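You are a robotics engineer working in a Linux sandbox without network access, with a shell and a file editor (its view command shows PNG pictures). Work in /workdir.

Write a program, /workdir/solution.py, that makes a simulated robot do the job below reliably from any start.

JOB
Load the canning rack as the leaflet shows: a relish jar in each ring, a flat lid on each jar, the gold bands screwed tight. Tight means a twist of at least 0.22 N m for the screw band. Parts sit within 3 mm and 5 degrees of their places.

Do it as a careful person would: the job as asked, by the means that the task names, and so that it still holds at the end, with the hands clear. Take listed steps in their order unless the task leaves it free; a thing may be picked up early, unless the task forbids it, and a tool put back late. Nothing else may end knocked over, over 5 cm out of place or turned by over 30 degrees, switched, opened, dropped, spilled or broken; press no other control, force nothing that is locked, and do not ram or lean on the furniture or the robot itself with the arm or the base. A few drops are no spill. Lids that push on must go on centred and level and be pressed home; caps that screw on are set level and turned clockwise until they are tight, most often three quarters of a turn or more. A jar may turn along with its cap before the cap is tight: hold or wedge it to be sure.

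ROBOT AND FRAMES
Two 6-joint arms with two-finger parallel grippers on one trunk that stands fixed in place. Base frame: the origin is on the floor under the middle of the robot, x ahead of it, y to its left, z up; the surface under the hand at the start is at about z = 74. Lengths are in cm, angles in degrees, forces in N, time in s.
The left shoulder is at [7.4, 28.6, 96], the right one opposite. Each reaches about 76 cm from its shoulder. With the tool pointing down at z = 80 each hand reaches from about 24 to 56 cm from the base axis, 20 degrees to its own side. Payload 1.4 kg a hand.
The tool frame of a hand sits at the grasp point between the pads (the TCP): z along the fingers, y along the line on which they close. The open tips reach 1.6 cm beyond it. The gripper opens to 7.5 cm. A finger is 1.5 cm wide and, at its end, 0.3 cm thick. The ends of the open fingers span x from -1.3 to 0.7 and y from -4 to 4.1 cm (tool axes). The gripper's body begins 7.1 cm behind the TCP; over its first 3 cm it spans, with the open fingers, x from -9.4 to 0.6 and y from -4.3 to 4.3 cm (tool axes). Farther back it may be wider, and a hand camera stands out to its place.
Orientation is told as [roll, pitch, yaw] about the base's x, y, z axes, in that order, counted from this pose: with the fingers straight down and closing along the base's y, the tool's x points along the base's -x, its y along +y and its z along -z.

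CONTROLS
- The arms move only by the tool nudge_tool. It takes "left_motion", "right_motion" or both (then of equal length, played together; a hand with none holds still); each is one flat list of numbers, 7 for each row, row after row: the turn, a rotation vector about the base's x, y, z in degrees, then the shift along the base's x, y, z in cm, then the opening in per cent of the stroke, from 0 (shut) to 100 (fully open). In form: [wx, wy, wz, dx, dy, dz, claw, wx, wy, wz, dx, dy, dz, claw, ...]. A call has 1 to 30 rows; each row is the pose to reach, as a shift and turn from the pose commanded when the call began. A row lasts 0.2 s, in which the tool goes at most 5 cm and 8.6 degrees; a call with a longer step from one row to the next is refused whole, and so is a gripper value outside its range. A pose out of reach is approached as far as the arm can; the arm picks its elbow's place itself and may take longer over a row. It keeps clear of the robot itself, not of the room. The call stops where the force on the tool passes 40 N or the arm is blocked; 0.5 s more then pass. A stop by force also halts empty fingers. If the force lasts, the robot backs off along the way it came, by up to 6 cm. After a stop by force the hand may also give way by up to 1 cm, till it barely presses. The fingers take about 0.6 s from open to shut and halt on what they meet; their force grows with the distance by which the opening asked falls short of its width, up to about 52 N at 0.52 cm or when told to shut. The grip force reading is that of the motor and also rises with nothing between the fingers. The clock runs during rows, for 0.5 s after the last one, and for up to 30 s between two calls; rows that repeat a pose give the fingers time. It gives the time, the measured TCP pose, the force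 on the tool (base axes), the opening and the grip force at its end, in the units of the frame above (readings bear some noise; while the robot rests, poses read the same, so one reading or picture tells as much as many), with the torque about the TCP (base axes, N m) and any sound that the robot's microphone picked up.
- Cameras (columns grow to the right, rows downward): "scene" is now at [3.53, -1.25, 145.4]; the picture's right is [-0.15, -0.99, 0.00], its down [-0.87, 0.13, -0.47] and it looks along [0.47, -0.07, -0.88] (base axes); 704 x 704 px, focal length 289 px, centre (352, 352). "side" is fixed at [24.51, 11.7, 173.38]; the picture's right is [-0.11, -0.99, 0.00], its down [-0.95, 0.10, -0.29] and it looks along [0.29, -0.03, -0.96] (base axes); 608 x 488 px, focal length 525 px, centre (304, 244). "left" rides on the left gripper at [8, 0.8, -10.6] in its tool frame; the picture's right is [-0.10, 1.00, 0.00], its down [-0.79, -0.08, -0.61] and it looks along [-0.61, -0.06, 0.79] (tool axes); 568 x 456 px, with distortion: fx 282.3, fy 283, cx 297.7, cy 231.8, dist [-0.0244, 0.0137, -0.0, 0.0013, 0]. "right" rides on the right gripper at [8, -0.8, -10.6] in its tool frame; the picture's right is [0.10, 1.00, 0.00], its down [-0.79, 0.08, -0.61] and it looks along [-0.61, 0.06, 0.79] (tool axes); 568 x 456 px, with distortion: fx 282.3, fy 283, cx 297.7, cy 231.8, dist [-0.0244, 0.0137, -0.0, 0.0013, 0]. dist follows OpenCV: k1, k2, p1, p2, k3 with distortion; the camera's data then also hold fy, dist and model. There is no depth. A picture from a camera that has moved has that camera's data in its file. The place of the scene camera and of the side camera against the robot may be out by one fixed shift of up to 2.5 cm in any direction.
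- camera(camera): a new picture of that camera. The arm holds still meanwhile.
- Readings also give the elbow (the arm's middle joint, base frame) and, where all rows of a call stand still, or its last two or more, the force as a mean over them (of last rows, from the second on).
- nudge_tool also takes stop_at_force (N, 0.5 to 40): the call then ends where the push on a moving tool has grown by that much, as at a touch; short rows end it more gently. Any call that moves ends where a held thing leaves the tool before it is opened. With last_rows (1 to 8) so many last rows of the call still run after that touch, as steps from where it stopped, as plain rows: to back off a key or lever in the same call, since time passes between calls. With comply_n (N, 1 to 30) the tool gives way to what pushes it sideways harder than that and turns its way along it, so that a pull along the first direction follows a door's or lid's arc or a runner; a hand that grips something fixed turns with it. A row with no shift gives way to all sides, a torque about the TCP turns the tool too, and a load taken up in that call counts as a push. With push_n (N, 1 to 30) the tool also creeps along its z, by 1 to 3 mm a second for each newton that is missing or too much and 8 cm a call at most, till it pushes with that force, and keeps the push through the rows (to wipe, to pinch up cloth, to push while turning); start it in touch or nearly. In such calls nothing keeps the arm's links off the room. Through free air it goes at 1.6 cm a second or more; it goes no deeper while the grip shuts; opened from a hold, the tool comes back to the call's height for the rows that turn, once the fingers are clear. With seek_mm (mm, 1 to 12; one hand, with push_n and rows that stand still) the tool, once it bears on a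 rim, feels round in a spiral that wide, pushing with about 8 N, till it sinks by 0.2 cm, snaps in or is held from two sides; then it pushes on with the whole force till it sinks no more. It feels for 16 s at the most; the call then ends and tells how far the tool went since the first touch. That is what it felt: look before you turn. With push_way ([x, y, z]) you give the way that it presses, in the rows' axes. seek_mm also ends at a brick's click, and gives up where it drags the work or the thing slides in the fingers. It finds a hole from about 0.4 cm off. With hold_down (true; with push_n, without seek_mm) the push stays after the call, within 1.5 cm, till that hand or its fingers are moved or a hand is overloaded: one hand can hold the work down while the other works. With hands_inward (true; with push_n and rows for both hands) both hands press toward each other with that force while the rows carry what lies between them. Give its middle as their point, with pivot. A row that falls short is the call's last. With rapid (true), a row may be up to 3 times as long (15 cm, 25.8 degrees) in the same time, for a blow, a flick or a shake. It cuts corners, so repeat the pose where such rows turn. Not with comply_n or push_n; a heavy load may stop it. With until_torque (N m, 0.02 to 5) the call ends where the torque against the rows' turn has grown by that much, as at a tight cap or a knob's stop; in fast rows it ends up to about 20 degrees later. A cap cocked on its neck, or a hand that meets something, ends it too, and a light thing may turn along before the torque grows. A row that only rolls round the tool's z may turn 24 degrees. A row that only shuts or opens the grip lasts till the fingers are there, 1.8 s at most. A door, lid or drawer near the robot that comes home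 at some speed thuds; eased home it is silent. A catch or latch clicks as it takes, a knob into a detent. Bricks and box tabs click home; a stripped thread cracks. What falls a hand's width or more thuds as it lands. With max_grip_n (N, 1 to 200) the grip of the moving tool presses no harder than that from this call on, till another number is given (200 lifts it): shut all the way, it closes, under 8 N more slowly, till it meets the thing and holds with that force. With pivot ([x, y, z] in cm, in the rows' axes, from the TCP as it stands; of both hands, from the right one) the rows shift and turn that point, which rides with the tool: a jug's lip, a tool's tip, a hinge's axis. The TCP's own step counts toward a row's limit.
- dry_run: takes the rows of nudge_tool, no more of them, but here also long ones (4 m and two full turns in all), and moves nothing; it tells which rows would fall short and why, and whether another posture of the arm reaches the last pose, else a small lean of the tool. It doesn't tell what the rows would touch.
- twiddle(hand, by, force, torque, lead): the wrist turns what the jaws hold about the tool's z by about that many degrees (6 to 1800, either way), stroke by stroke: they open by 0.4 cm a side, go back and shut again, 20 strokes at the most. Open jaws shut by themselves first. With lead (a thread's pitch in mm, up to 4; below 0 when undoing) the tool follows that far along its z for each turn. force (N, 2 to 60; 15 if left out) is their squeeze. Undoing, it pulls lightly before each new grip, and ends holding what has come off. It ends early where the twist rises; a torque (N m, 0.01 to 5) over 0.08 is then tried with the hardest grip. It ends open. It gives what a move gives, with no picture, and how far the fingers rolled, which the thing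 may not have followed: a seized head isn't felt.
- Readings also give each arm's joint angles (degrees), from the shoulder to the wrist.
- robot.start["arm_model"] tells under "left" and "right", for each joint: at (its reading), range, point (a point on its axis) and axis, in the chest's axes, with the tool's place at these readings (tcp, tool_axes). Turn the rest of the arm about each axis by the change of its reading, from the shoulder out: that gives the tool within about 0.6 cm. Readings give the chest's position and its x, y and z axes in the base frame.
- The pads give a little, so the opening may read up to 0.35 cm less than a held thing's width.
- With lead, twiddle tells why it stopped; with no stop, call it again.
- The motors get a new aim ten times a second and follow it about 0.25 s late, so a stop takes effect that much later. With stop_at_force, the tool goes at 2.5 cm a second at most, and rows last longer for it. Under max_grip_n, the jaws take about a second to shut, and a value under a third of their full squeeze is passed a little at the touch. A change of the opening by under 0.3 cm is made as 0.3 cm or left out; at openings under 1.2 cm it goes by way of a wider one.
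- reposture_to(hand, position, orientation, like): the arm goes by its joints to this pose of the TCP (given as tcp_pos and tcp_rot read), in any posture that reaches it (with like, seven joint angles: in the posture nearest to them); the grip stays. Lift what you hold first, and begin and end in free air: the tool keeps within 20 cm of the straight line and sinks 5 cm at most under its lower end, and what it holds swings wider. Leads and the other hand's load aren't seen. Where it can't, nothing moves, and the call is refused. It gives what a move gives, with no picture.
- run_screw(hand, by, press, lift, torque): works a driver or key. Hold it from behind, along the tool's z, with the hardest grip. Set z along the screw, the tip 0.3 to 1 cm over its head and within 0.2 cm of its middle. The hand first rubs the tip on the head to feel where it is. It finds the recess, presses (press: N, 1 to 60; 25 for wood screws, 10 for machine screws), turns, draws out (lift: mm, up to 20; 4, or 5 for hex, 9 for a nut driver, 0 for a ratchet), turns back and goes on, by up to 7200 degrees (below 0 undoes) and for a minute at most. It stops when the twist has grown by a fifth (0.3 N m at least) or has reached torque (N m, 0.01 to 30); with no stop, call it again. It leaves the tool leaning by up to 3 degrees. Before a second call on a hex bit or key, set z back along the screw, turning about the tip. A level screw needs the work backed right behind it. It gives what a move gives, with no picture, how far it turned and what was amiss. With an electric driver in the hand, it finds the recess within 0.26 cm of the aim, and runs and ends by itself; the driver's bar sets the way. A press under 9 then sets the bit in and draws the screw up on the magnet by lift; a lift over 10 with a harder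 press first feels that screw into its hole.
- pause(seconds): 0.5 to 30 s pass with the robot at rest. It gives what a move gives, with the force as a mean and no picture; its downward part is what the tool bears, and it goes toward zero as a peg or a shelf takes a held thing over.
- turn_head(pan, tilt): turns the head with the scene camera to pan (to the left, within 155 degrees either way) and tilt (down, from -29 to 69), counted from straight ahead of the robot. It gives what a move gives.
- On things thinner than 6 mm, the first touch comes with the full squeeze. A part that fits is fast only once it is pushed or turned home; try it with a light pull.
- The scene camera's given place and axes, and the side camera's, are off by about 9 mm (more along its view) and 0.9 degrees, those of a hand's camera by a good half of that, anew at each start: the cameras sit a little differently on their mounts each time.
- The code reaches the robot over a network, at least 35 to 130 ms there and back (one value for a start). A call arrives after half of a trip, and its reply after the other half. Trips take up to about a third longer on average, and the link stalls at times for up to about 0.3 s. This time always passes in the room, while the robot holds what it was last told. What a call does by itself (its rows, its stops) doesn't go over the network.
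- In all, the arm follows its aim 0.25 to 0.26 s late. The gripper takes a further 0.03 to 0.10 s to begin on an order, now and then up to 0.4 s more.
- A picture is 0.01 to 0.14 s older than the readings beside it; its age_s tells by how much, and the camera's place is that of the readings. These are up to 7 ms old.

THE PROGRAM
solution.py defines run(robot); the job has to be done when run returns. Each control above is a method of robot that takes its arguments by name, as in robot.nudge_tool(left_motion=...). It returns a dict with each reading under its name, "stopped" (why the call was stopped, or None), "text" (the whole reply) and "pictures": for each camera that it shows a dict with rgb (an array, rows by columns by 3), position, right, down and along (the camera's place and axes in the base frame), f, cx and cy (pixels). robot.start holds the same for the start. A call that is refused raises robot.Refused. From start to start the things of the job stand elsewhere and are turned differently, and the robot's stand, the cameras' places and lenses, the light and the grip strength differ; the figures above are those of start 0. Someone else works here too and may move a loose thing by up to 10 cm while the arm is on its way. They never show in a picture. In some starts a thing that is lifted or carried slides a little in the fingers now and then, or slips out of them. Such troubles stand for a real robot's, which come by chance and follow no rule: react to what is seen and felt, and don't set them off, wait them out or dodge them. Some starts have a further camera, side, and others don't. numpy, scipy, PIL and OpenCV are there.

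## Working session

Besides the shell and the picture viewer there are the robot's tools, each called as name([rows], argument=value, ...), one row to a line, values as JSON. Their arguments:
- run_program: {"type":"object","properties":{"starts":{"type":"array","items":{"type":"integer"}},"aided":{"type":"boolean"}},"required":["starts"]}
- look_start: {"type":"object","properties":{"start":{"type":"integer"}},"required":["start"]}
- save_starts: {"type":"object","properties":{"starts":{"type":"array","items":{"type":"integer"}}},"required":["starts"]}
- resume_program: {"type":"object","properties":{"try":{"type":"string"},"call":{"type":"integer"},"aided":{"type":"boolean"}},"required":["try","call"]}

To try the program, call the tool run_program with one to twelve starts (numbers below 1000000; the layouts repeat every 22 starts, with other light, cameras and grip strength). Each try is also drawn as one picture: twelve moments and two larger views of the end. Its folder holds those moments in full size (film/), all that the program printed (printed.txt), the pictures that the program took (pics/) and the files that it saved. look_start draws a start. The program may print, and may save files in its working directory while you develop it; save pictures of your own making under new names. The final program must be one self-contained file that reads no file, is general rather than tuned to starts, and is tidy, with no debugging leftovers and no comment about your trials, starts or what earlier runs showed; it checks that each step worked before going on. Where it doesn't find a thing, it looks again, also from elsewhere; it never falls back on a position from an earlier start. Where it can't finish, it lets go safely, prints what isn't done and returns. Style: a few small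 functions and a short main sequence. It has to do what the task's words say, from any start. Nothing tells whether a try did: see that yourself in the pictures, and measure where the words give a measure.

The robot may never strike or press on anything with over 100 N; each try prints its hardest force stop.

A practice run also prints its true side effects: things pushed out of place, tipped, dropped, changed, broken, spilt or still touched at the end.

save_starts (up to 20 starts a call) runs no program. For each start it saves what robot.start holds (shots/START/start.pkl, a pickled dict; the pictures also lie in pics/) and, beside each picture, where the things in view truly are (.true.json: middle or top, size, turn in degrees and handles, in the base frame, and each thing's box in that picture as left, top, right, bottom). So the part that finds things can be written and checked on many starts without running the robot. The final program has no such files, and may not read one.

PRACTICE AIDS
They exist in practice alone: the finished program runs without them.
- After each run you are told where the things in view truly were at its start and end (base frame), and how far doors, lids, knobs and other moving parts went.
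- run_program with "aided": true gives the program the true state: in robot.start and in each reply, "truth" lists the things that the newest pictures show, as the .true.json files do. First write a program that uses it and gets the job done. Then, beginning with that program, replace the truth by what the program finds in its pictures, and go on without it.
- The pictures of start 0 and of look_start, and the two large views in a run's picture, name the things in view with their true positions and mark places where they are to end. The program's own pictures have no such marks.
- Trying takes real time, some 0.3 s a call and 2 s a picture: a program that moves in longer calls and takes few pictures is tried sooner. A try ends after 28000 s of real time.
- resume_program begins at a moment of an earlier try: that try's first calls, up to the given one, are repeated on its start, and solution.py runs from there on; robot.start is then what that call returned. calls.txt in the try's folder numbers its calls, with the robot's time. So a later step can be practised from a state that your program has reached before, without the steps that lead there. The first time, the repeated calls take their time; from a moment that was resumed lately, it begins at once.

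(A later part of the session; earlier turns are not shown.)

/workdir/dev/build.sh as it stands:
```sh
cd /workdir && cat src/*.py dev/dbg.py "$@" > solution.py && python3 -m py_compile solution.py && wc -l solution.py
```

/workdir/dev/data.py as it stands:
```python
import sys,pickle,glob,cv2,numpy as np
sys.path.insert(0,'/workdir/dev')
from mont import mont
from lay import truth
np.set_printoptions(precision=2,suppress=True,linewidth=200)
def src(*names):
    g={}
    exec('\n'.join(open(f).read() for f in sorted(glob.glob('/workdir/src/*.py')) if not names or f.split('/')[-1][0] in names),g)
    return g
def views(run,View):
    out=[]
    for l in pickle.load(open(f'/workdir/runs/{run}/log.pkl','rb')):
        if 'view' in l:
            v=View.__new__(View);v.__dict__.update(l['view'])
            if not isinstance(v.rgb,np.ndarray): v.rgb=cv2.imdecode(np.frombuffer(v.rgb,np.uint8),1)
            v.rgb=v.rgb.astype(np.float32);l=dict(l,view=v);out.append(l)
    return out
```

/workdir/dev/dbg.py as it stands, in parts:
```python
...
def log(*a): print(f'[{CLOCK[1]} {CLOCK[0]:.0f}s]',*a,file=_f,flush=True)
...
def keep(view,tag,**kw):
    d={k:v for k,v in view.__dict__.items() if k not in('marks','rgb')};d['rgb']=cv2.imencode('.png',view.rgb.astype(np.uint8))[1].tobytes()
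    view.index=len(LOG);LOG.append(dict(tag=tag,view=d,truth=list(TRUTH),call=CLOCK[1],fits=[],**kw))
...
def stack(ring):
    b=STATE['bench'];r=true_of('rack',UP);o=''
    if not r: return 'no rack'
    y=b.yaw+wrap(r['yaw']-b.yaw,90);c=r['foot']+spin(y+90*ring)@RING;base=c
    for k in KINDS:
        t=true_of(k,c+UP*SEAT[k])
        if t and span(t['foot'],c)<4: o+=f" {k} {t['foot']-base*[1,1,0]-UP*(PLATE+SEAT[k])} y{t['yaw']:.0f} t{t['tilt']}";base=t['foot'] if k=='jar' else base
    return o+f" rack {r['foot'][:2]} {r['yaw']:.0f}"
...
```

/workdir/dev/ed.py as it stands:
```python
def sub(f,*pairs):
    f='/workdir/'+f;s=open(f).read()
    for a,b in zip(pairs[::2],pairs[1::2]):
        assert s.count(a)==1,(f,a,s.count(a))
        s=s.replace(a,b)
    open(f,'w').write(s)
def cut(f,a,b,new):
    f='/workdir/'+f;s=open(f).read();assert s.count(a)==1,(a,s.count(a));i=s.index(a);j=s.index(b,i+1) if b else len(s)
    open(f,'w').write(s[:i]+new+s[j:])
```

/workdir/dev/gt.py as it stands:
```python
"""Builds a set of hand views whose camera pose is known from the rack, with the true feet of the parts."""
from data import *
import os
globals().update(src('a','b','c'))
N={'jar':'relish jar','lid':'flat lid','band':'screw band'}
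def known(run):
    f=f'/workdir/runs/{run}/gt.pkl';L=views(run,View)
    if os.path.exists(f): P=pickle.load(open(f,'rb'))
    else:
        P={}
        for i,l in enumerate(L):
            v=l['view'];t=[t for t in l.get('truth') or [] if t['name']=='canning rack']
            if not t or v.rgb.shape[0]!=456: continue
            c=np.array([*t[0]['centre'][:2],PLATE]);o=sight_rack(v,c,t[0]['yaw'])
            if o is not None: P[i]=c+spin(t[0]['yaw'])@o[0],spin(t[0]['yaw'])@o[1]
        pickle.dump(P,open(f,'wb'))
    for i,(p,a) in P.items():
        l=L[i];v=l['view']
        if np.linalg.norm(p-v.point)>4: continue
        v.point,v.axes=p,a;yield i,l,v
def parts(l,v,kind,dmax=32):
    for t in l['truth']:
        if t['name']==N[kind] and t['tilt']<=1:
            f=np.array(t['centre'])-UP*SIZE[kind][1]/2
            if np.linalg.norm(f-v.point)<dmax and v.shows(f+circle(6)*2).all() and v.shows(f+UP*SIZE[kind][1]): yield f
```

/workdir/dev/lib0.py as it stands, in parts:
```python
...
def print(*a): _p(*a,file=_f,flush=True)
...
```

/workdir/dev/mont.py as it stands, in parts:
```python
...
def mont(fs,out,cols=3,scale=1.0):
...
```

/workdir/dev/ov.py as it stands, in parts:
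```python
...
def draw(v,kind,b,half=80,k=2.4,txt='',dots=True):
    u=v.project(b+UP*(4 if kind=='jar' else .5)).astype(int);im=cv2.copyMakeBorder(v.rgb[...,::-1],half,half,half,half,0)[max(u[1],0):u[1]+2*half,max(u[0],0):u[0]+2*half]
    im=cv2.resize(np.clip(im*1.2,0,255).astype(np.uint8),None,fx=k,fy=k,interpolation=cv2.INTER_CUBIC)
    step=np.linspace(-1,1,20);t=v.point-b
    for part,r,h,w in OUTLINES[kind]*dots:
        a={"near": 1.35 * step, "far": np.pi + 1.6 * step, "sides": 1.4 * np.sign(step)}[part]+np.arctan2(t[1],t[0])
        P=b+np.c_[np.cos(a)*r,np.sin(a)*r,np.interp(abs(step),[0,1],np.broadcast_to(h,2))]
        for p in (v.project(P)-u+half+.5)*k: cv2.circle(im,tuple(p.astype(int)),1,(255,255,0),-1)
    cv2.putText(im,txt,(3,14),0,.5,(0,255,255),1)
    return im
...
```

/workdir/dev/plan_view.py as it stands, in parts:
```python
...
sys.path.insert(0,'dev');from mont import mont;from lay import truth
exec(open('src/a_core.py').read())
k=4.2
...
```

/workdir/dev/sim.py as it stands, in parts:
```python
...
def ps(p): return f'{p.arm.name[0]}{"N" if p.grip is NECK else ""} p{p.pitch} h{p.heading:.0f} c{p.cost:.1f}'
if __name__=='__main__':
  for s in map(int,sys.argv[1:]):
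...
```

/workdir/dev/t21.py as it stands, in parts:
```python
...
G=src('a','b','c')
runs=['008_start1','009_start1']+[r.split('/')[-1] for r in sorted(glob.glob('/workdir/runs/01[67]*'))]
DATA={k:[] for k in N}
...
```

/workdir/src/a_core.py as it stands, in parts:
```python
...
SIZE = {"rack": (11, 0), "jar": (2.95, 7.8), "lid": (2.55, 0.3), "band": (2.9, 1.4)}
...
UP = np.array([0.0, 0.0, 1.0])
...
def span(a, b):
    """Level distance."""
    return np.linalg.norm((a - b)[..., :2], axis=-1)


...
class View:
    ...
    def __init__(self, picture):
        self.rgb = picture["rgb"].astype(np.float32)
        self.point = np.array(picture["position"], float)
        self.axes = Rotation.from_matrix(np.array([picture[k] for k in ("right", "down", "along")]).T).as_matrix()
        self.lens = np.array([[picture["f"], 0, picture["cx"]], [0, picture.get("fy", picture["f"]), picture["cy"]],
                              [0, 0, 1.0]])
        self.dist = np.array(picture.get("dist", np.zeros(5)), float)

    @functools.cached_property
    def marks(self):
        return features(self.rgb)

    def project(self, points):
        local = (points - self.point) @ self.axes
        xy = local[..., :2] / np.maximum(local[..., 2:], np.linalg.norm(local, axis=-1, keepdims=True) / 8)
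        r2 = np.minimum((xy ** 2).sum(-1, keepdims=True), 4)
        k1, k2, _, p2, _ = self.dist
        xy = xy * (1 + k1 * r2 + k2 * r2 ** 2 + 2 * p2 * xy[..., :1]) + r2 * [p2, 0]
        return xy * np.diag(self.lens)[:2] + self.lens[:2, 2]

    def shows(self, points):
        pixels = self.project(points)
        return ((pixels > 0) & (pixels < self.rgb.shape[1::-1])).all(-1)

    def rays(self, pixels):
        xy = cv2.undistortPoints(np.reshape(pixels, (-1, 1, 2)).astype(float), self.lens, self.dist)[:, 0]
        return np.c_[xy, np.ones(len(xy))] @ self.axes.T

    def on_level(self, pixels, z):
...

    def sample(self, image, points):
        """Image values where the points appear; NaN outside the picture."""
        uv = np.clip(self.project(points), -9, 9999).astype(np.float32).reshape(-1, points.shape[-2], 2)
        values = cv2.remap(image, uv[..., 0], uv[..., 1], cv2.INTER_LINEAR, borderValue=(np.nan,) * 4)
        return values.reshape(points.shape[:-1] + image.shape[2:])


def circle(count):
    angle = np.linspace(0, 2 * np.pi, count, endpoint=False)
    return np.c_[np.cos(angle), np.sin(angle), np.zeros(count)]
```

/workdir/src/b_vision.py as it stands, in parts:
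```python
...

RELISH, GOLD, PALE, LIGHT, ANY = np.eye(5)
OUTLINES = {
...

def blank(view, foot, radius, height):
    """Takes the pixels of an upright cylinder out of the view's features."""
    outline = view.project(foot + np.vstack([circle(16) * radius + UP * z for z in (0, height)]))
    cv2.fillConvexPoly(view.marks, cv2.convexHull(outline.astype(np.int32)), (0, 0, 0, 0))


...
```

View /workdir/view/a.png

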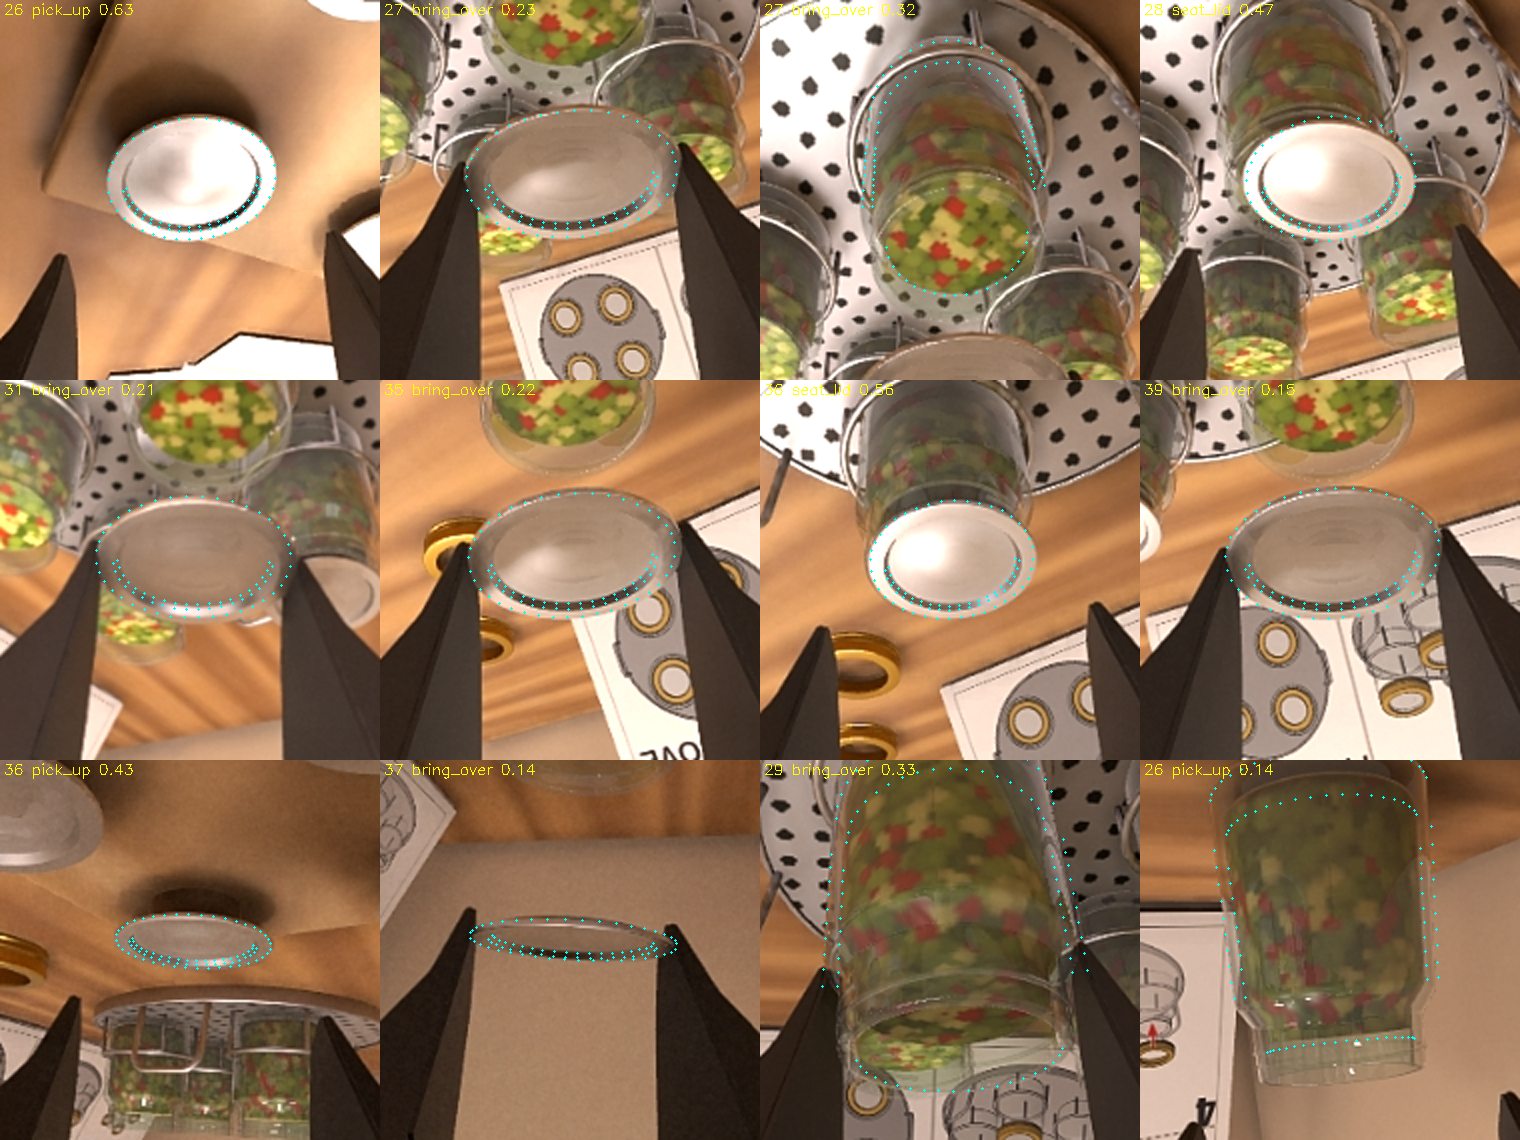

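```bash
cd /workdir/dev && cat > ds.py <<'E'
"""Close views with true feet: camera pose from the rack where it is seen."""
from gt import *
import os
def samples(runs):
    out=[]
    for run in runs:
        if not os.path.exists(f'/workdir/runs/{run}/log.pkl') or os.path.getsize(f'/workdir/runs/{run}/log.pkl')<1e5: continue
        for i,l,v in known(run):
            for k in N:
                for t in l['truth']:
                    if t['name']!=N[k] or t['tilt']>1: continue
                    f=np.array(t['centre'])-UP*SIZE[k][1]/2
                    if np.linalg.norm(f+UP*SIZE[k][1]-v.point)>23 or not(v.shows(f+circle(6)*2).all() and v.shows(f+UP*SIZE[k][1])): continue
                    u=v.project(f+UP*SIZE[k][1]/2)
                    if abs(u[0]-298)>70 or u[1]>230: continue
                    over=[o for o in l['truth'] if o['name'] in N.values() and 0.2<o['centre'][2]-t['centre'][2]<SIZE[k][1]/2+1 and span(np.array(o['centre']),f)<2]
                    if over or (k=='lid' and any(o['name']==N['band'] and np.linalg.norm(o['centre']-f)<1.5 for o in l['truth'])): continue
                    held=np.linalg.norm(f+UP*min(SIZE[k][1],4.7)-v.point)<15.5 and u[1]>150
                    out.append((k,'held' if held else 'free',run,i,v,f))
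    return out
def all_runs(first='016'): return ['008_start1','009_start1']+[r for r in sorted(os.listdir('/workdir/runs')) if r>=first]
E
cat > t27.py <<'E'
from ds import *
G=src('a','b','c');S=samples(all_runs())
for k in N:
  for g in('held','free'):
    E=[]
    for kk,gg,run,i,v,f in S:
        if (kk,gg)!=(k,g): continue
        b,s=G['fit'](v,k,f,.5,5);d=(f-v.point)/np.linalg.norm(f-v.point);a=np.cross(UP,d);a/=np.linalg.norm(a)
        E.append([(b-f)@d,(b-f)@a,(b-f)@np.cross(d,a),s,np.linalg.norm(f-v.point)])
    if E: E=np.array(E);print(k,g,len(E),'med',np.median(E,0),'mad',1.5*np.median(abs(E-np.median(E,0)),0),E[-8:,0])
E
python3 t27.py 2>&1 | grep -v Warn
```

```text
Traceback (most recent call last):
  File "/workdir/dev/t27.py", line 2, in <module>
    G=src('a','b','c');S=samples(all_runs())
                         ~~~~~~~^^^^^^^^^^^^
  File "/workdir/dev/ds.py", line 8, in samples
    for i,l,v in known(run):
                 ~~~~~^^^^^
  File "/workdir/dev/gt.py", line 7, in known
    f=f'/workdir/runs/{run}/gt.pkl';L=views(run,View)
                                      ~~~~~^^^^^^^^^^
  File "/workdir/dev/data.py", line 12, in views
    for l in pickle.load(open(f'/workdir/runs/{run}/log.pkl','rb')):
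             ~~~~~~~~~~~^^^^^^^^^^^^^^^^^^^^^^^^^^^^^^^^^^^^^^^^^^^
EOFError: Ran out of input
```

```bash
cd /workdir && rm -f runs/019_start*/log.pkl; cd dev; python3 t27.py 2>&1 | grep -v Warn
```

```text
jar held 31 med [ 0.11  0.03  0.08  0.35 16.39] mad [0.34 0.05 0.21 0.05 0.98] [ 0.05 -0.12 -0.2  -0.1   0.54  0.17  0.01  0.86]
jar free 42 med [-0.28  0.01 -0.    0.37 23.05] mad [0.16 0.05 0.16 0.05 3.06] [ 0.09 -0.36 -0.17 -0.42 -0.28 -0.13 -0.13  0.67]
lid held 12 med [ 0.18  0.01  0.03  0.22 14.12] mad [0.27 0.1  0.15 0.19 0.62] [ 0.07  0.45 -0.6  -0.28  0.11  0.25  0.26  0.08]
lid free 10 med [ 0.22 -0.01 -0.12  0.42 22.42] mad [0.32 0.05 0.04 0.07 1.06] [-0.08  0.98  0.6   0.27  0.17  0.55  0.08  0.26]
band held 25 med [ 0.01 -0.03 -0.08  0.64 14.97] mad [0.04 0.04 0.07 0.03 0.03] [ 0.1   0.04  0.02  0.   -0.06  0.06  0.02 -0.05]
```

```bash
cd /workdir/dev && cat > t28.py <<'E'
from ds import *
import ov
S=[s for s in samples(all_runs()) if s[0]=='lid']
ims=[]
for k,g,run,i,v,f in S[::2][:12]:
    u=v.project(f+UP*.15).astype(int);h=int(3.2*282/np.linalg.norm(f-v.point));K=500/(2*h)
    im=cv2.resize(np.clip(v.rgb[u[1]-int(h*.7):u[1]+int(h*.7),u[0]-h:u[0]+h,::-1]*1.15,0,255).astype(np.uint8),None,fx=K,fy=K,interpolation=cv2.INTER_CUBIC)
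    for r,z,c in((2.53,.3,(255,255,0)),(2.53,0,(0,255,0))):
        for p in (v.project(f+circle(24)*r+UP*z)-u+[h,int(h*.7)]+.5)*K: cv2.circle(im,tuple(p.astype(int)),1,c,-1)
    cv2.putText(im,f'{run} {i} {g}',(3,14),0,.5,(0,255,255));ims.append(im)
mont(ims,'/workdir/view/a.png',4)
E
python3 t28.py 2>&1 | grep -v Warn
```

```text
(no output)
```

View /workdir/view/a.png

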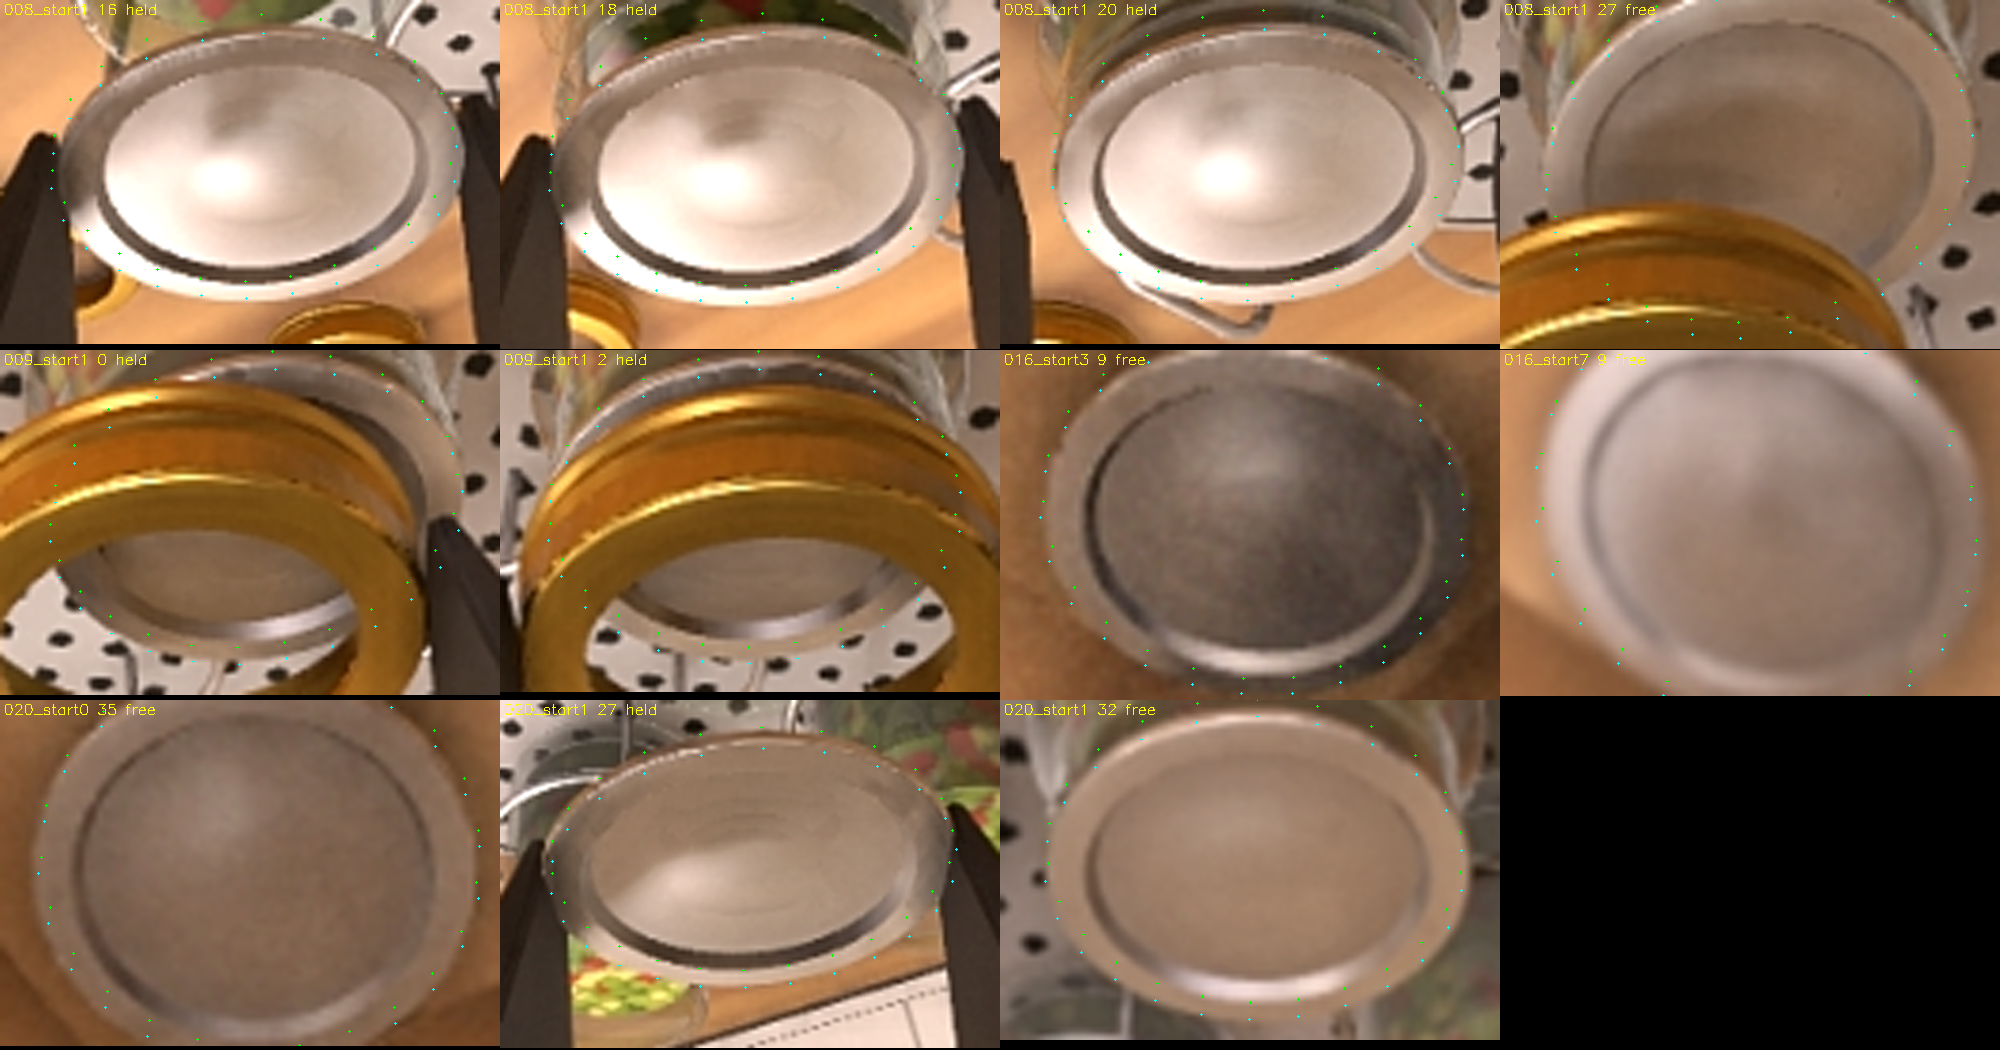

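```bash
cd /workdir/dev && cat > t29.py <<'E'
from ds import *
globals().update(src())
V=[]
for run in all_runs():
    if not os.path.exists(f'/workdir/runs/{run}/log.pkl'): continue
    for i,l in enumerate(views(run,View)):
        for f in l.get('fits',[]):
            if f[0]=='lid' and np.linalg.norm(f[4]-l['view'].point)<26 and l['tag']!='scene': V.append((run,i,l['view'],f[4]))
for k,g,run,i,v,f in samples(all_runs()):
    if k=='lid' and not run.startswith('009'): V.append((run,i,v,f))
print(len(V))
def tensor(rgb,s=.8):
    r,g,b=np.log(cv2.GaussianBlur(rgb,(0,0),s)+8).transpose(2,0,1)
    T=np.dstack([g,1.5*(r-b)]);gx,gy=cv2.Sobel(T,-1,1,0)/8,cv2.Sobel(T,-1,0,1)/8
    a,c,d=(gx*gx).sum(2),(gy*gy).sum(2),(gx*gy).sum(2);m=np.sqrt(a+c)
    return np.dstack([a-c,2*d])/((m+.03)*(m+1e-6))[...,None]
def edge(v,J,C,r,z,ang):
    t=v.point-C;a=np.arctan2(t[:,1:2],t[:,:1])+ang
    P=[v.project(C[:,None]+np.stack([np.cos(a+e)*r,np.sin(a+e)*r,0*a+z],-1)) for e in(0,.01)]
    tg=(P[1]-P[0])@[1,1j];n=-(tg/abs(tg))**2
    u=P[0].astype(np.float32);s=cv2.remap(J,u[...,0],u[...,1],cv2.INTER_LINEAR)
    return (s[...,0]*n.real+s[...,1]*n.imag).mean(1)
FAR,NEAR=np.pi+np.linspace(-1.55,1.55,24),np.linspace(-1.5,1.5,24)
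M=[(2.53,.3,FAR),(2.53,.2,NEAR),(2.08,.3,FAR),(2.0,.18,FAR)]
def best(v,J,f,M):
    ray=(f-v.point)/np.linalg.norm(f-v.point);a=np.cross(ray,UP)/np.linalg.norm(ray[:2]);st=np.mgrid[-3:4,-3:4,-3:4].reshape(3,-1).T@[3*ray,a,np.cross(ray,a)]
    for s in(.08,.04,.02):
        C=f+st*s;sc=sum(edge(v,J,C,*m) for m in M)/len(M);f=C[sc.argmax()]
    return f,sc.max()
if __name__=='__main__':
    R=np.arange(1.6,2.8,.02);Z=np.arange(.6,-.3,-.02);acc={}
    for run,i,v,f in V:
        J=tensor(v.rgb).astype(np.float32);f,s=best(v,J,f,M)
        if s<.2: continue
        for n,ang in(('far',FAR),('near',NEAR)):
            acc.setdefault(n,[]).append([edge(v,J,f+Z[:,None]*UP,r,0,ang) for r in R])
    ims=[]
    for n in acc:
        m=np.mean(acc[n],0).T;print(n,len(acc[n]),m.max());im=cv2.resize(cv2.applyColorMap((np.clip(m/.6,0,1)*255).astype(np.uint8),cv2.COLORMAP_TURBO),None,fx=8,fy=8)
        for r in np.arange(1.8,2.7,.2): x=int((r-1.6)/.02*8+4);cv2.line(im,(x,0),(x,999),(255,255,255));cv2.putText(im,f'{r:.1f}',(x+2,350),0,.4,(255,255,255))
        for z in(0,.2,.4): y=int((.6-z)/.02*8+4);cv2.line(im,(0,y),(999,y),(255,255,255));cv2.putText(im,str(z),(2,y-2),0,.4,(255,255,255))
        ims.append(im)
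    mont(ims,'/workdir/view/a.png',2)
E
python3 t29.py 2>&1 | grep -v Warn
```

```text
48
far 48 0.7286587639433538
near 48 0.7623863889045936
```

View /workdir/view/a.png

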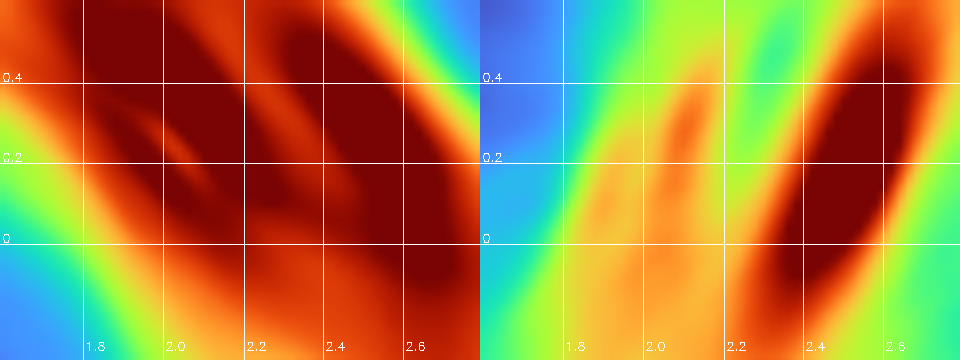

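```bash
cd /workdir/dev && cat > t30.py <<'E'
from t29 import *
def tensor(rgb,s=.7,loc=2.5,eps=.012):
    r,g,b=np.log(cv2.GaussianBlur(rgb,(0,0),s)+8).transpose(2,0,1)
    T=np.dstack([g,1.5*(r-b)]);gx,gy=cv2.Sobel(T,-1,1,0)/8,cv2.Sobel(T,-1,0,1)/8
    a,c,d=(gx*gx).sum(2),(gy*gy).sum(2),(gx*gy).sum(2);m=np.sqrt(a+c)+1e-6
    return (np.dstack([a-c,2*d])/(m*(.4*m+cv2.GaussianBlur(m,(0,0),loc)+eps))[...,None]).astype(np.float32)
if __name__=='__main__':
    S=[s for s in samples(all_runs()) if s[0]=='lid' and not s[2].startswith('009') and (s[2],s[3])!=('008_start1',27)]
    for M in([(2.53,.3,FAR),(2.53,.2,NEAR)],[(2.53,.3,FAR),(2.53,.2,NEAR),(2.08,.3,FAR)],[(2.53,.3,FAR),(2.53,.2,NEAR),(2.08,.3,FAR),(2.,.13,FAR)]):
        E=[]
        for k,g,run,i,v,f in S:
            b,s=best(v,tensor(v.rgb),f,M);d=(f-v.point)/np.linalg.norm(f-v.point);a=np.cross(UP,d);a/=np.linalg.norm(a)
            E.append([(b-f)@d,(b-f)@a,(b-f)@np.cross(d,a),s])
        E=np.array(E);print('med',np.median(E,0),'mad',1.5*np.median(abs(E-np.median(E,0)),0),E[:,0],E[:,3].min())
    R=np.arange(1.6,2.8,.02);Z=np.arange(.6,-.3,-.02);acc={}
    for run,i,v,f in V:
        J=tensor(v.rgb);f,s=best(v,J,f,M[:2])
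        for n,ang in(('far',FAR),('near',NEAR)):
            acc.setdefault(n,[]).append([edge(v,J,f+Z[:,None]*UP,r,0,ang) for r in R])
    ims=[]
    for n in acc:
        m=np.mean(acc[n],0).T;print(n,len(acc[n]),m.max());im=cv2.resize(cv2.applyColorMap((np.clip(m/m.max(),0,1)*255).astype(np.uint8),cv2.COLORMAP_TURBO),None,fx=8,fy=8)
        for r in np.arange(1.8,2.7,.2): x=int((r-1.6)/.02*8+4);cv2.line(im,(x,0),(x,999),(255,255,255));cv2.putText(im,f'{r:.1f}',(x+2,350),0,.4,(255,255,255))
        for z in(0,.2,.4): y=int((.6-z)/.02*8+4);cv2.line(im,(0,y),(999,y),(255,255,255));cv2.putText(im,str(z),(2,y-2),0,.4,(255,255,255))
        ims.append(im)
    mont(ims,'/workdir/view/a.png',2)
E
python3 t30.py 2>&1 | grep -v Warn
```

```text
48
med [-0.15  0.03 -0.    0.82] mad [0.13 0.06 0.08 0.16] [-0.06 -0.06 -0.18 -0.18 -0.06  0.12 -0.06 -0.3  -0.24 -0.42 -0.3  -0.12 -0.18 -0.36 -0.18  0.9  -0.12  1.26] 0.4587805796186457
med [-0.18  0.04  0.01  0.84] mad [0.18 0.04 0.06 0.1 ] [-0.06 -0.06 -0.18 -0.18  0.    0.06 -0.18 -0.3  -0.36 -0.42 -0.36 -0.3  -0.18 -0.36 -0.24  1.26 -0.12  1.2 ] 0.4258166464719098
med [-0.06  0.04  0.01  0.78] mad [0.13 0.03 0.05 0.11] [ 0.06 -0.06 -0.06 -0.06 -0.    0.18 -0.06 -0.18 -0.12 -0.18 -0.24 -0.12 -0.06 -0.24 -0.18  0.18 -0.06  0.06] 0.34464519200179144
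far 48 0.8421514659078765
near 48 0.8642029616095521
```

View /workdir/view/a.png

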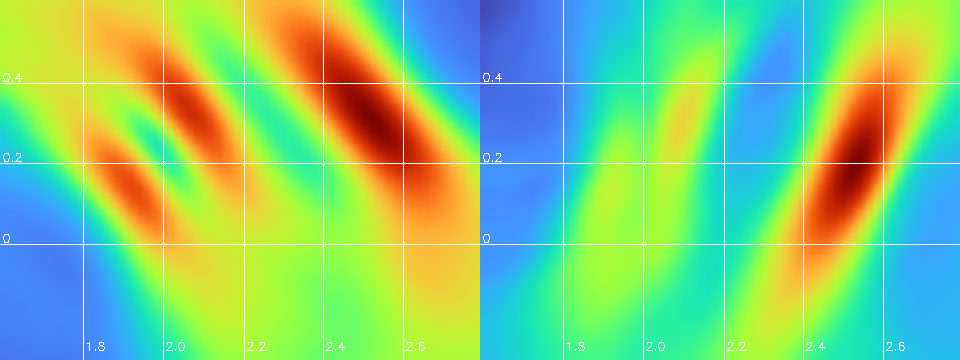

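```bash
cd /workdir/dev && cat > t31.py <<'E'
from t30 import *
S=samples(all_runs());ims=[]
def side(v,J,f,r,Z):
    t=v.point-f;a=np.arctan2(t[1],t[0])+np.arccos(r/np.hypot(*t[:2]))*np.array([1,-1])
    P=[v.project(f+np.stack([np.cos(a)*r+0*Z[:,None],np.sin(a)*r+0*Z[:,None],0*a+Z[:,None]+e],-1)) for e in(0,.01)]
    tg=(P[1]-P[0])@[1,1j];n=-(tg/abs(tg))**2;u=P[0].astype(np.float32);s=cv2.remap(J,u[...,0],u[...,1],cv2.INTER_LINEAR)
    return (s[...,0]*n.real+s[...,1]*n.imag).mean(1)
for kind,R,Z,k in(('jar',np.arange(1.8,3.3,.025),np.arange(8.3,-.4,-.05),4),('band',np.arange(1.8,3.3,.025),np.arange(1.8,-.4,-.025),4)):
    acc={}
    for kk,g,run,i,v,f in S:
        if kk!=kind or np.hypot(*(v.point-f)[:2])<4: continue
        J=tensor(v.rgb)
        for n,ang in(('far',FAR),('near',NEAR)): acc.setdefault(n,[]).append([edge(v,J,f+Z[:,None]*UP,r,0,ang) for r in R])
        acc.setdefault('sides',[]).append([side(v,J,f,r,Z) for r in R])
    for n in acc:
        m=np.nanmean(acc[n],0).T;print(kind,n,len(acc[n]),m.max());im=cv2.resize(cv2.applyColorMap((np.clip(m/m.max(),0,1)*255).astype(np.uint8),cv2.COLORMAP_TURBO),None,fx=k,fy=k)
        from scipy.ndimage import maximum_filter
        pk=np.argwhere((m==maximum_filter(m,7))&(m>.5*m.max()));print('  ',[(round(float(R[b]),2),round(float(Z[a]),2),round(float(m[a,b]),2)) for a,b in pk])
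        for r in (2,2.5,3): x=int((r-1.8)/.025*k+2);cv2.line(im,(x,0),(x,999),(255,255,255))
        for z in range(9): y=int((Z[0]-z)/(Z[0]-Z[1])*k+2);cv2.line(im,(0,y),(20,y),(255,255,255));cv2.putText(im,str(z),(22,y+4),0,.4,(255,255,255))
        ims.append(im)
mont(ims,'/workdir/view/a.png',6)
E
python3 t31.py 2>&1 | grep -v Warn
```

```text
48
jar far 73 0.4919641779907173
   [(2.47, 7.8, 0.4), (2.27, 7.55, 0.3), (2.65, 7.2, 0.28), (2.15, 6.6, 0.49)]
jar near 73 0.417669203348207
   [(2.52, 7.85, 0.34), (2.25, 7.75, 0.38), (2.6, 7.3, 0.36), (2.17, 6.65, 0.4), (2.47, 6.15, 0.22), (2.95, 5.55, 0.36), (2.67, 5.35, 0.31), (2.95, 3.0, 0.24), (2.6, 2.9, 0.22), (2.95, 2.6, 0.24), (2.65, 2.45, 0.27), (2.95, 1.7, 0.32), (2.95, 1.05, 0.37), (2.6, 0.75, 0.41), (2.92, 0.2, 0.42)]
jar sides 73 0.6304994718639074
   [(2.22, 7.75, 0.42), (2.55, 7.65, 0.63), (2.2, 6.9, 0.36), (2.2, 6.55, 0.34), (2.47, 6.55, 0.45), (2.85, 6.25, 0.35), (2.45, 5.9, 0.33), (2.45, 5.55, 0.34), (2.95, 5.55, 0.56), (2.65, 5.25, 0.44), (2.95, 5.25, 0.57), (2.62, 5.0, 0.41), (2.95, 4.7, 0.51), (2.6, 4.35, 0.37), (2.87, 4.3, 0.51), (2.6, 4.05, 0.39), (2.95, 3.9, 0.48), (2.62, 3.5, 0.46), (2.95, 3.2, 0.52), (2.62, 2.9, 0.51), (2.97, 2.45, 0.57), (2.6, 2.25, 0.51), (2.6, 1.8, 0.51), (2.95, 1.4, 0.57), (2.6, 0.85, 0.51), (2.95, 0.8, 0.55), (2.95, 0.4, 0.54), (2.57, -0.05, 0.42), (2.92, -0.05, 0.53)]
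band far 25 0.7982544257107701
   [(2.72, 1.4, 0.76), (2.05, 1.38, 0.8), (3.02, 0.7, 0.47), (2.05, 0.55, 0.5), (2.35, 0.33, 0.51), (2.97, -0.22, 0.43), (3.15, -0.37, 0.41)]
band near 25 0.713132656178365
   [(2.57, 1.8, 0.44), (3.27, 1.78, 0.38), (2.85, 1.35, 0.66), (2.12, 1.3, 0.71), (2.2, 0.65, 0.39), (2.85, 0.6, 0.46), (2.0, 0.48, 0.38), (2.15, 0.45, 0.38), (2.92, 0.25, 0.67), (2.9, -0.02, 0.66)]
band sides 25 0.8609724276126047
   [(3.27, 1.8, 0.58), (2.02, 1.68, 0.51), (2.85, 1.38, 0.86), (3.22, 1.33, 0.43), (2.12, 1.15, 0.76), (2.8, 0.83, 0.76), (3.0, 0.68, 0.61), (2.9, -0.05, 0.77)]
```

View /workdir/view/a.png

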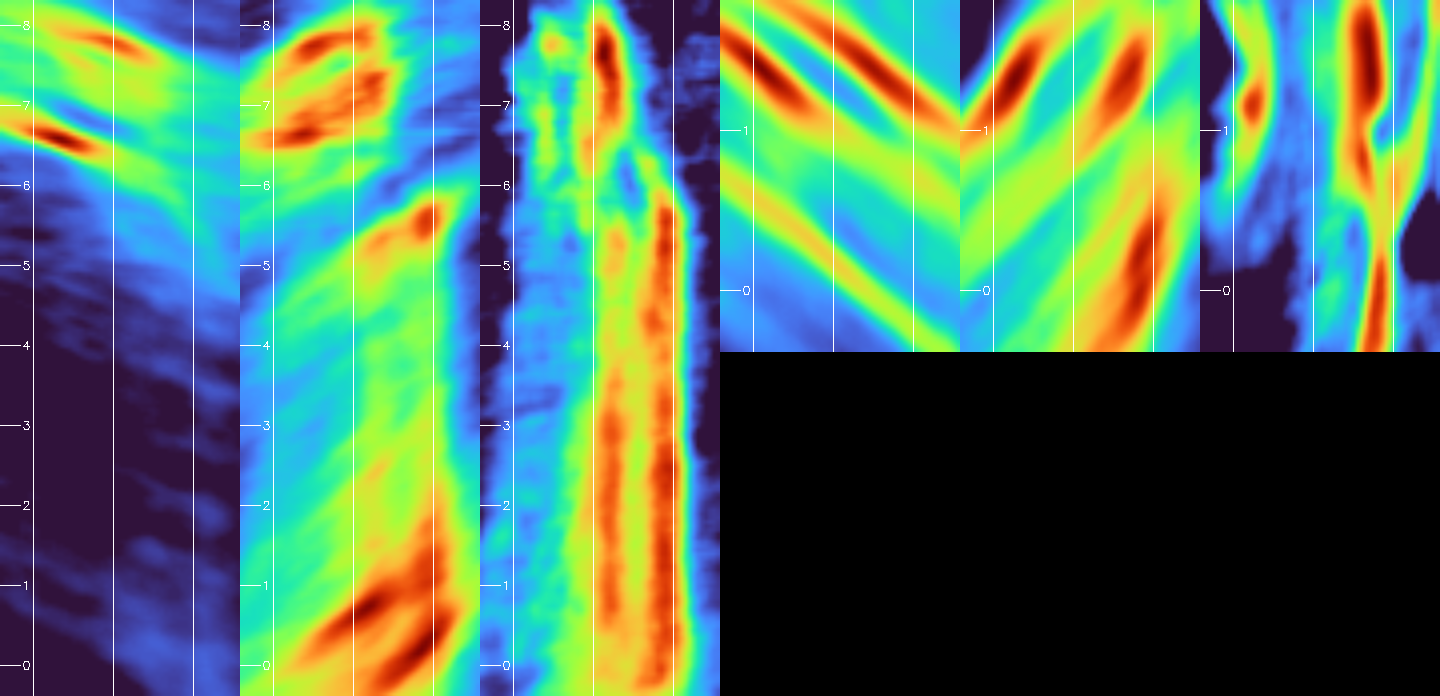

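```bash
cd /workdir/dev && python3 - <<'E'
from ed import *
cut('src/b_vision.py','RELISH, GOLD, PALE, LIGHT, ANY','def blank(','''# Stretches of each outline: where, radius, height, and whether the kind's colour lies inside (1) or outside (-1).
OUTLINES = {
    "jar": [("far", 2.16, 6.6, 1), ("sides", 2.61, (1.5, 5), 1), ("near", 2.6, 0.75, 0.4), ("far", 2.48, 7.8, 0),
            ("near", 2.16, 6.62, 0), ("near", 2.25, 7.77, 0), ("sides", 2.95, (0.5, 5.5), 0), ("near", 2.92, 0.2, 0)],
    "lid": [("far", 2.55, 0.3, 1), ("near", 2.55, 0.2, 1), ("far", 2.08, 0.33, 0), ("far", 1.94, 0.14, 0)],
    "band": [("far", 2.8, 1.38, 1), ("near", 2.9, 0, 1), ("near", 2.08, 1.38, -1), ("far", 2.05, 1.38, 0),
             ("near", 2.85, 1.35, 0)],
    "rack": [("far", 10.95, 0, 1), ("near", 10.95, 0, 1)]}
COLOUR = {"jar": 0, "band": 1, "lid": 2, "rack": 2}


def colour_marks(logs):
    """Per pixel, how much it looks like relish, like gold and like bare metal or paper."""
    red, green, blue = logs
    bright = np.percentile(red, 90)
    lit = (red > bright - 0.7) & (red < 5.54)
    tint = green - 0.61 * red - 0.39 * blue
    tint -= np.median(tint[lit])
    warmth = red - blue - min(np.percentile((red - blue)[lit], 3), 0.25)
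    gold = np.clip(tint / 0.22, 0, 1) * np.clip((red - green - 0.12) / 0.12, 0, 1)
    relish = np.clip(abs(tint) / 0.15, 0, 1) * np.clip(1 - 2 * gold * (warmth > 1), 0, 1)
    shine = cv2.morphologyEx(blue, cv2.MORPH_CLOSE, np.ones((5, 5))) - bright
    pale = np.clip((0.36 - warmth) / 0.2, 0, 1) * np.clip((shine + 0.9) / 0.35, 0, 1)
    return np.dstack([relish, gold, pale]).astype(np.float32)


def edge_marks(logs):
    """Per pixel, how much an edge stands out from its surroundings, with twice the angle of its normal."""
    tones = np.dstack([logs[1], 1.5 * (logs[0] - logs[2])])
    slopes = (cv2.Sobel(tones, -1, 1, 0) + 1j * cv2.Sobel(tones, -1, 0, 1)) / 8
    size = np.linalg.norm(slopes, axis=2) + 1e-6
    edges = (slopes ** 2).sum(2) / size / (0.4 * size + cv2.GaussianBlur(size, (0, 0), 2.5) + 0.012)
    return np.dstack([edges.real, edges.imag]).astype(np.float32)


def astride(view, stretch, centres, reach):
    """Pixels just inside and just outside one stretch of an outline, stood at each centre."""
    part, radius, height, _ = stretch
    step, toward = np.linspace(-1, 1, 20), view.point - centres
    tangent = np.arccos(np.minimum(radius / span(view.point, centres), 0.9))[:, None]
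    angle = {"near": 1.4 * step, "far": np.pi + 1.55 * step, "sides": tangent * np.sign(step)}[part]
    angle = np.arctan2(toward[:, 1:2], toward[:, :1]) + angle
    outward = np.stack([np.cos(angle), np.sin(angle), 0 * angle], axis=-1)
    points = centres[:, None] + outward * radius + UP * np.interp(abs(step), [0, 1], np.broadcast_to(height, 2))[:, None]
    normal = np.cross(UP if part == "sides" else np.cross(UP, outward), points - view.point)
    normal *= np.sign((normal * outward).sum(-1, keepdims=True)) / np.linalg.norm(normal, axis=-1, keepdims=True)
    return view.project(points - reach * normal), view.project(points + reach * normal)


def presence(view, kind, centres):
    """How fully the colour of a kind fills its outline and stops there."""
    colour, total = np.ascontiguousarray(view.marks[..., COLOUR[kind]]), 0
    for stretch in OUTLINES[kind]:
        if stretch[3]:
            inner, outer = astride(view, stretch, centres, np.sign(stretch[3]) * (0.9 if kind == "rack" else 0.45))
            fill = lookup(colour, inner) - (1.7 if COLOUR[kind] == 2 else 1) * lookup(colour, outer)
            total += abs(stretch[3]) * np.nan_to_num(fill).mean(1)
    return total / sum(abs(stretch[3]) for stretch in OUTLINES[kind])


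def match(view, kind, centres, blur=0):
    """How well the edges of the picture run along the outline of a kind."""
    edges, total = cv2.GaussianBlur(view.edges, (0, 0), blur) if blur else view.edges, 0
    for stretch in OUTLINES[kind]:
        inner, outer = astride(view, stretch, centres, 0.01)
        normal = (outer - inner) @ [1, 1j]
        total += np.nan_to_num((lookup(edges, inner / 2 + outer / 2) @ [1, -1j] * (normal / abs(normal)) ** 2).real).mean(1)
    return total / len(OUTLINES[kind])


def grid(centre, radius, step, axes=np.eye(3)):
    offsets = np.mgrid[-radius:radius + 1e-6:step, -radius:radius + 1e-6:step, 0:1].reshape(3, -1).T
    return centre + offsets[np.linalg.norm(offsets, axis=1) < radius + 1e-6] @ axes


def best_of(view, kind, centres):
    return centres[np.argmax(match(view, kind, centres, 1.3) + 0.3 * presence(view, kind, centres))]


def fit(view, kind, guess, radius, doubt=0.3):
    """The foot of a part within radius of guess, whose height is in doubt by so much, and how clearly it shows."""
    best = best_of(view, kind, grid(guess, radius, 0.15))
    ray = (best - view.point) / np.linalg.norm(best - view.point)
    across = np.cross(ray, UP) / np.linalg.norm(ray[:2])
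    steps = np.mgrid[-2:3, -2:3, -2:3].reshape(3, -1).T @ [3 * ray, across, np.cross(ray, across)]
    for step, blur in ((0.08, 1), (0.05, 0.7), (0.03, 0), (0.02, 0)):
        centres = best + steps * step
        scores = match(view, kind, centres, blur) - 0.01 * (((centres - guess) / [radius, radius, doubt]) ** 2).sum(1)
        weights = np.exp((scores - scores.max()) / 0.005)
        best = weights @ centres / weights.sum()
    return best, match(view, kind, best[None])[0]


''')
cut('src/a_core.py','    @functools.cached_property','    def project(','''    @functools.cached_property
    def logs(self):
        return np.log(cv2.GaussianBlur(self.rgb, (0, 0), 0.7) + 8).transpose(2, 0, 1)

    @functools.cached_property
    def marks(self):
        return colour_marks(self.logs)

    @functools.cached_property
    def edges(self):
        return edge_marks(self.logs)

''')
cut('src/a_core.py','    def sample(self','def circle','''    def sample(self, image, points):
        return lookup(image, self.project(points))


def lookup(image, pixels):
    """Image values at rows of pixels; NaN outside the picture."""
    uv = np.clip(pixels, -9, 9999).astype(np.float32).reshape(-1, pixels.shape[-2], 2)
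    values = cv2.remap(image, uv[..., 0], uv[..., 1], cv2.INTER_LINEAR, borderValue=(np.nan,) * 4)
    return values.reshape(pixels.shape[:-1] + image.shape[2:])


''')
sub('dev/dbg.py',"not in('marks','rgb')","not in('marks','rgb','logs','edges')")
sub('dev/ov.py','''    step=np.linspace(-1,1,20);t=v.point-b
    for part,r,h,w in OUTLINES[kind]*dots:
        a={"near": 1.35 * step, "far": np.pi + 1.6 * step, "sides": 1.4 * np.sign(step)}[part]+np.arctan2(t[1],t[0])
        P=b+np.c_[np.cos(a)*r,np.sin(a)*r,np.interp(abs(step),[0,1],np.broadcast_to(h,2))]
        for p in (v.project(P)-u+half+.5)*k:''','''    for st in OUTLINES[kind]*dots:
        for p in (astride(v,st,b[None],0)[0][0]-u+half+.5)*k:''')
E
cat > t27.py <<'E'
from ds import *
import time
G=src('a','b','c');S=[s for s in samples(all_runs()) if not(s[0]=='lid' and s[2].startswith('009'))];rng=np.random.default_rng(0)
for k in N:
  for g in('held','free'):
    E=[];t0=time.time()
    for kk,gg,run,i,v,f in S:
        if (kk,gg)!=(k,g): continue
        b,s=G['fit'](v,k,f+rng.normal(0,[.4,.4,.15]),1.5,.6);d=(f-v.point)/np.linalg.norm(f-v.point);a=np.cross(UP,d);a/=np.linalg.norm(a)
        E.append([(b-f)@d,(b-f)@a,(b-f)@np.cross(d,a),s,np.linalg.norm(f-v.point)])
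        if np.linalg.norm(b-f)>.45: print('   bad',run,i,np.array(E[-1]))
    if E: E=np.array(E);print(k,g,len(E),'med',np.median(E,0),'mad',1.5*np.median(abs(E-np.median(E,0)),0),'min',E[:,3].min().round(2),round((time.time()-t0)/len(E),2))
E
python3 t27.py 2>&1 | grep -v Warn
```

```text
jar held 31 med [-0.01  0.01  0.    0.56 16.39] mad [0.07 0.05 0.06 0.06 0.98] min 0.47 0.11
   bad 020_start0 19 [-0.8   0.45 -0.6   0.05 26.37]
   bad 020_start0 30 [ 0.54  0.11  0.15  0.21 26.34]
jar free 42 med [-0.15  0.01 -0.03  0.57 23.05] mad [0.15 0.04 0.14 0.04 3.06] min 0.05 0.1
   bad 008_start1 28 [ 0.25  0.2  -0.61  0.22 14.76]
lid held 9 med [ 0.04  0.05  0.03  0.87 14.08] mad [0.06 0.03 0.01 0.05 0.07] min 0.22 0.05
   bad 008_start1 27 [-0.27  0.16 -0.44  0.26 16.85]
lid free 10 med [-0.07  0.04 -0.02  0.82 22.42] mad [0.06 0.05 0.08 0.1  1.06] min 0.26 0.07
band held 25 med [-0.03 -0.04 -0.04  0.81 14.97] mad [0.13 0.03 0.08 0.05 0.03] min 0.76 0.07
```

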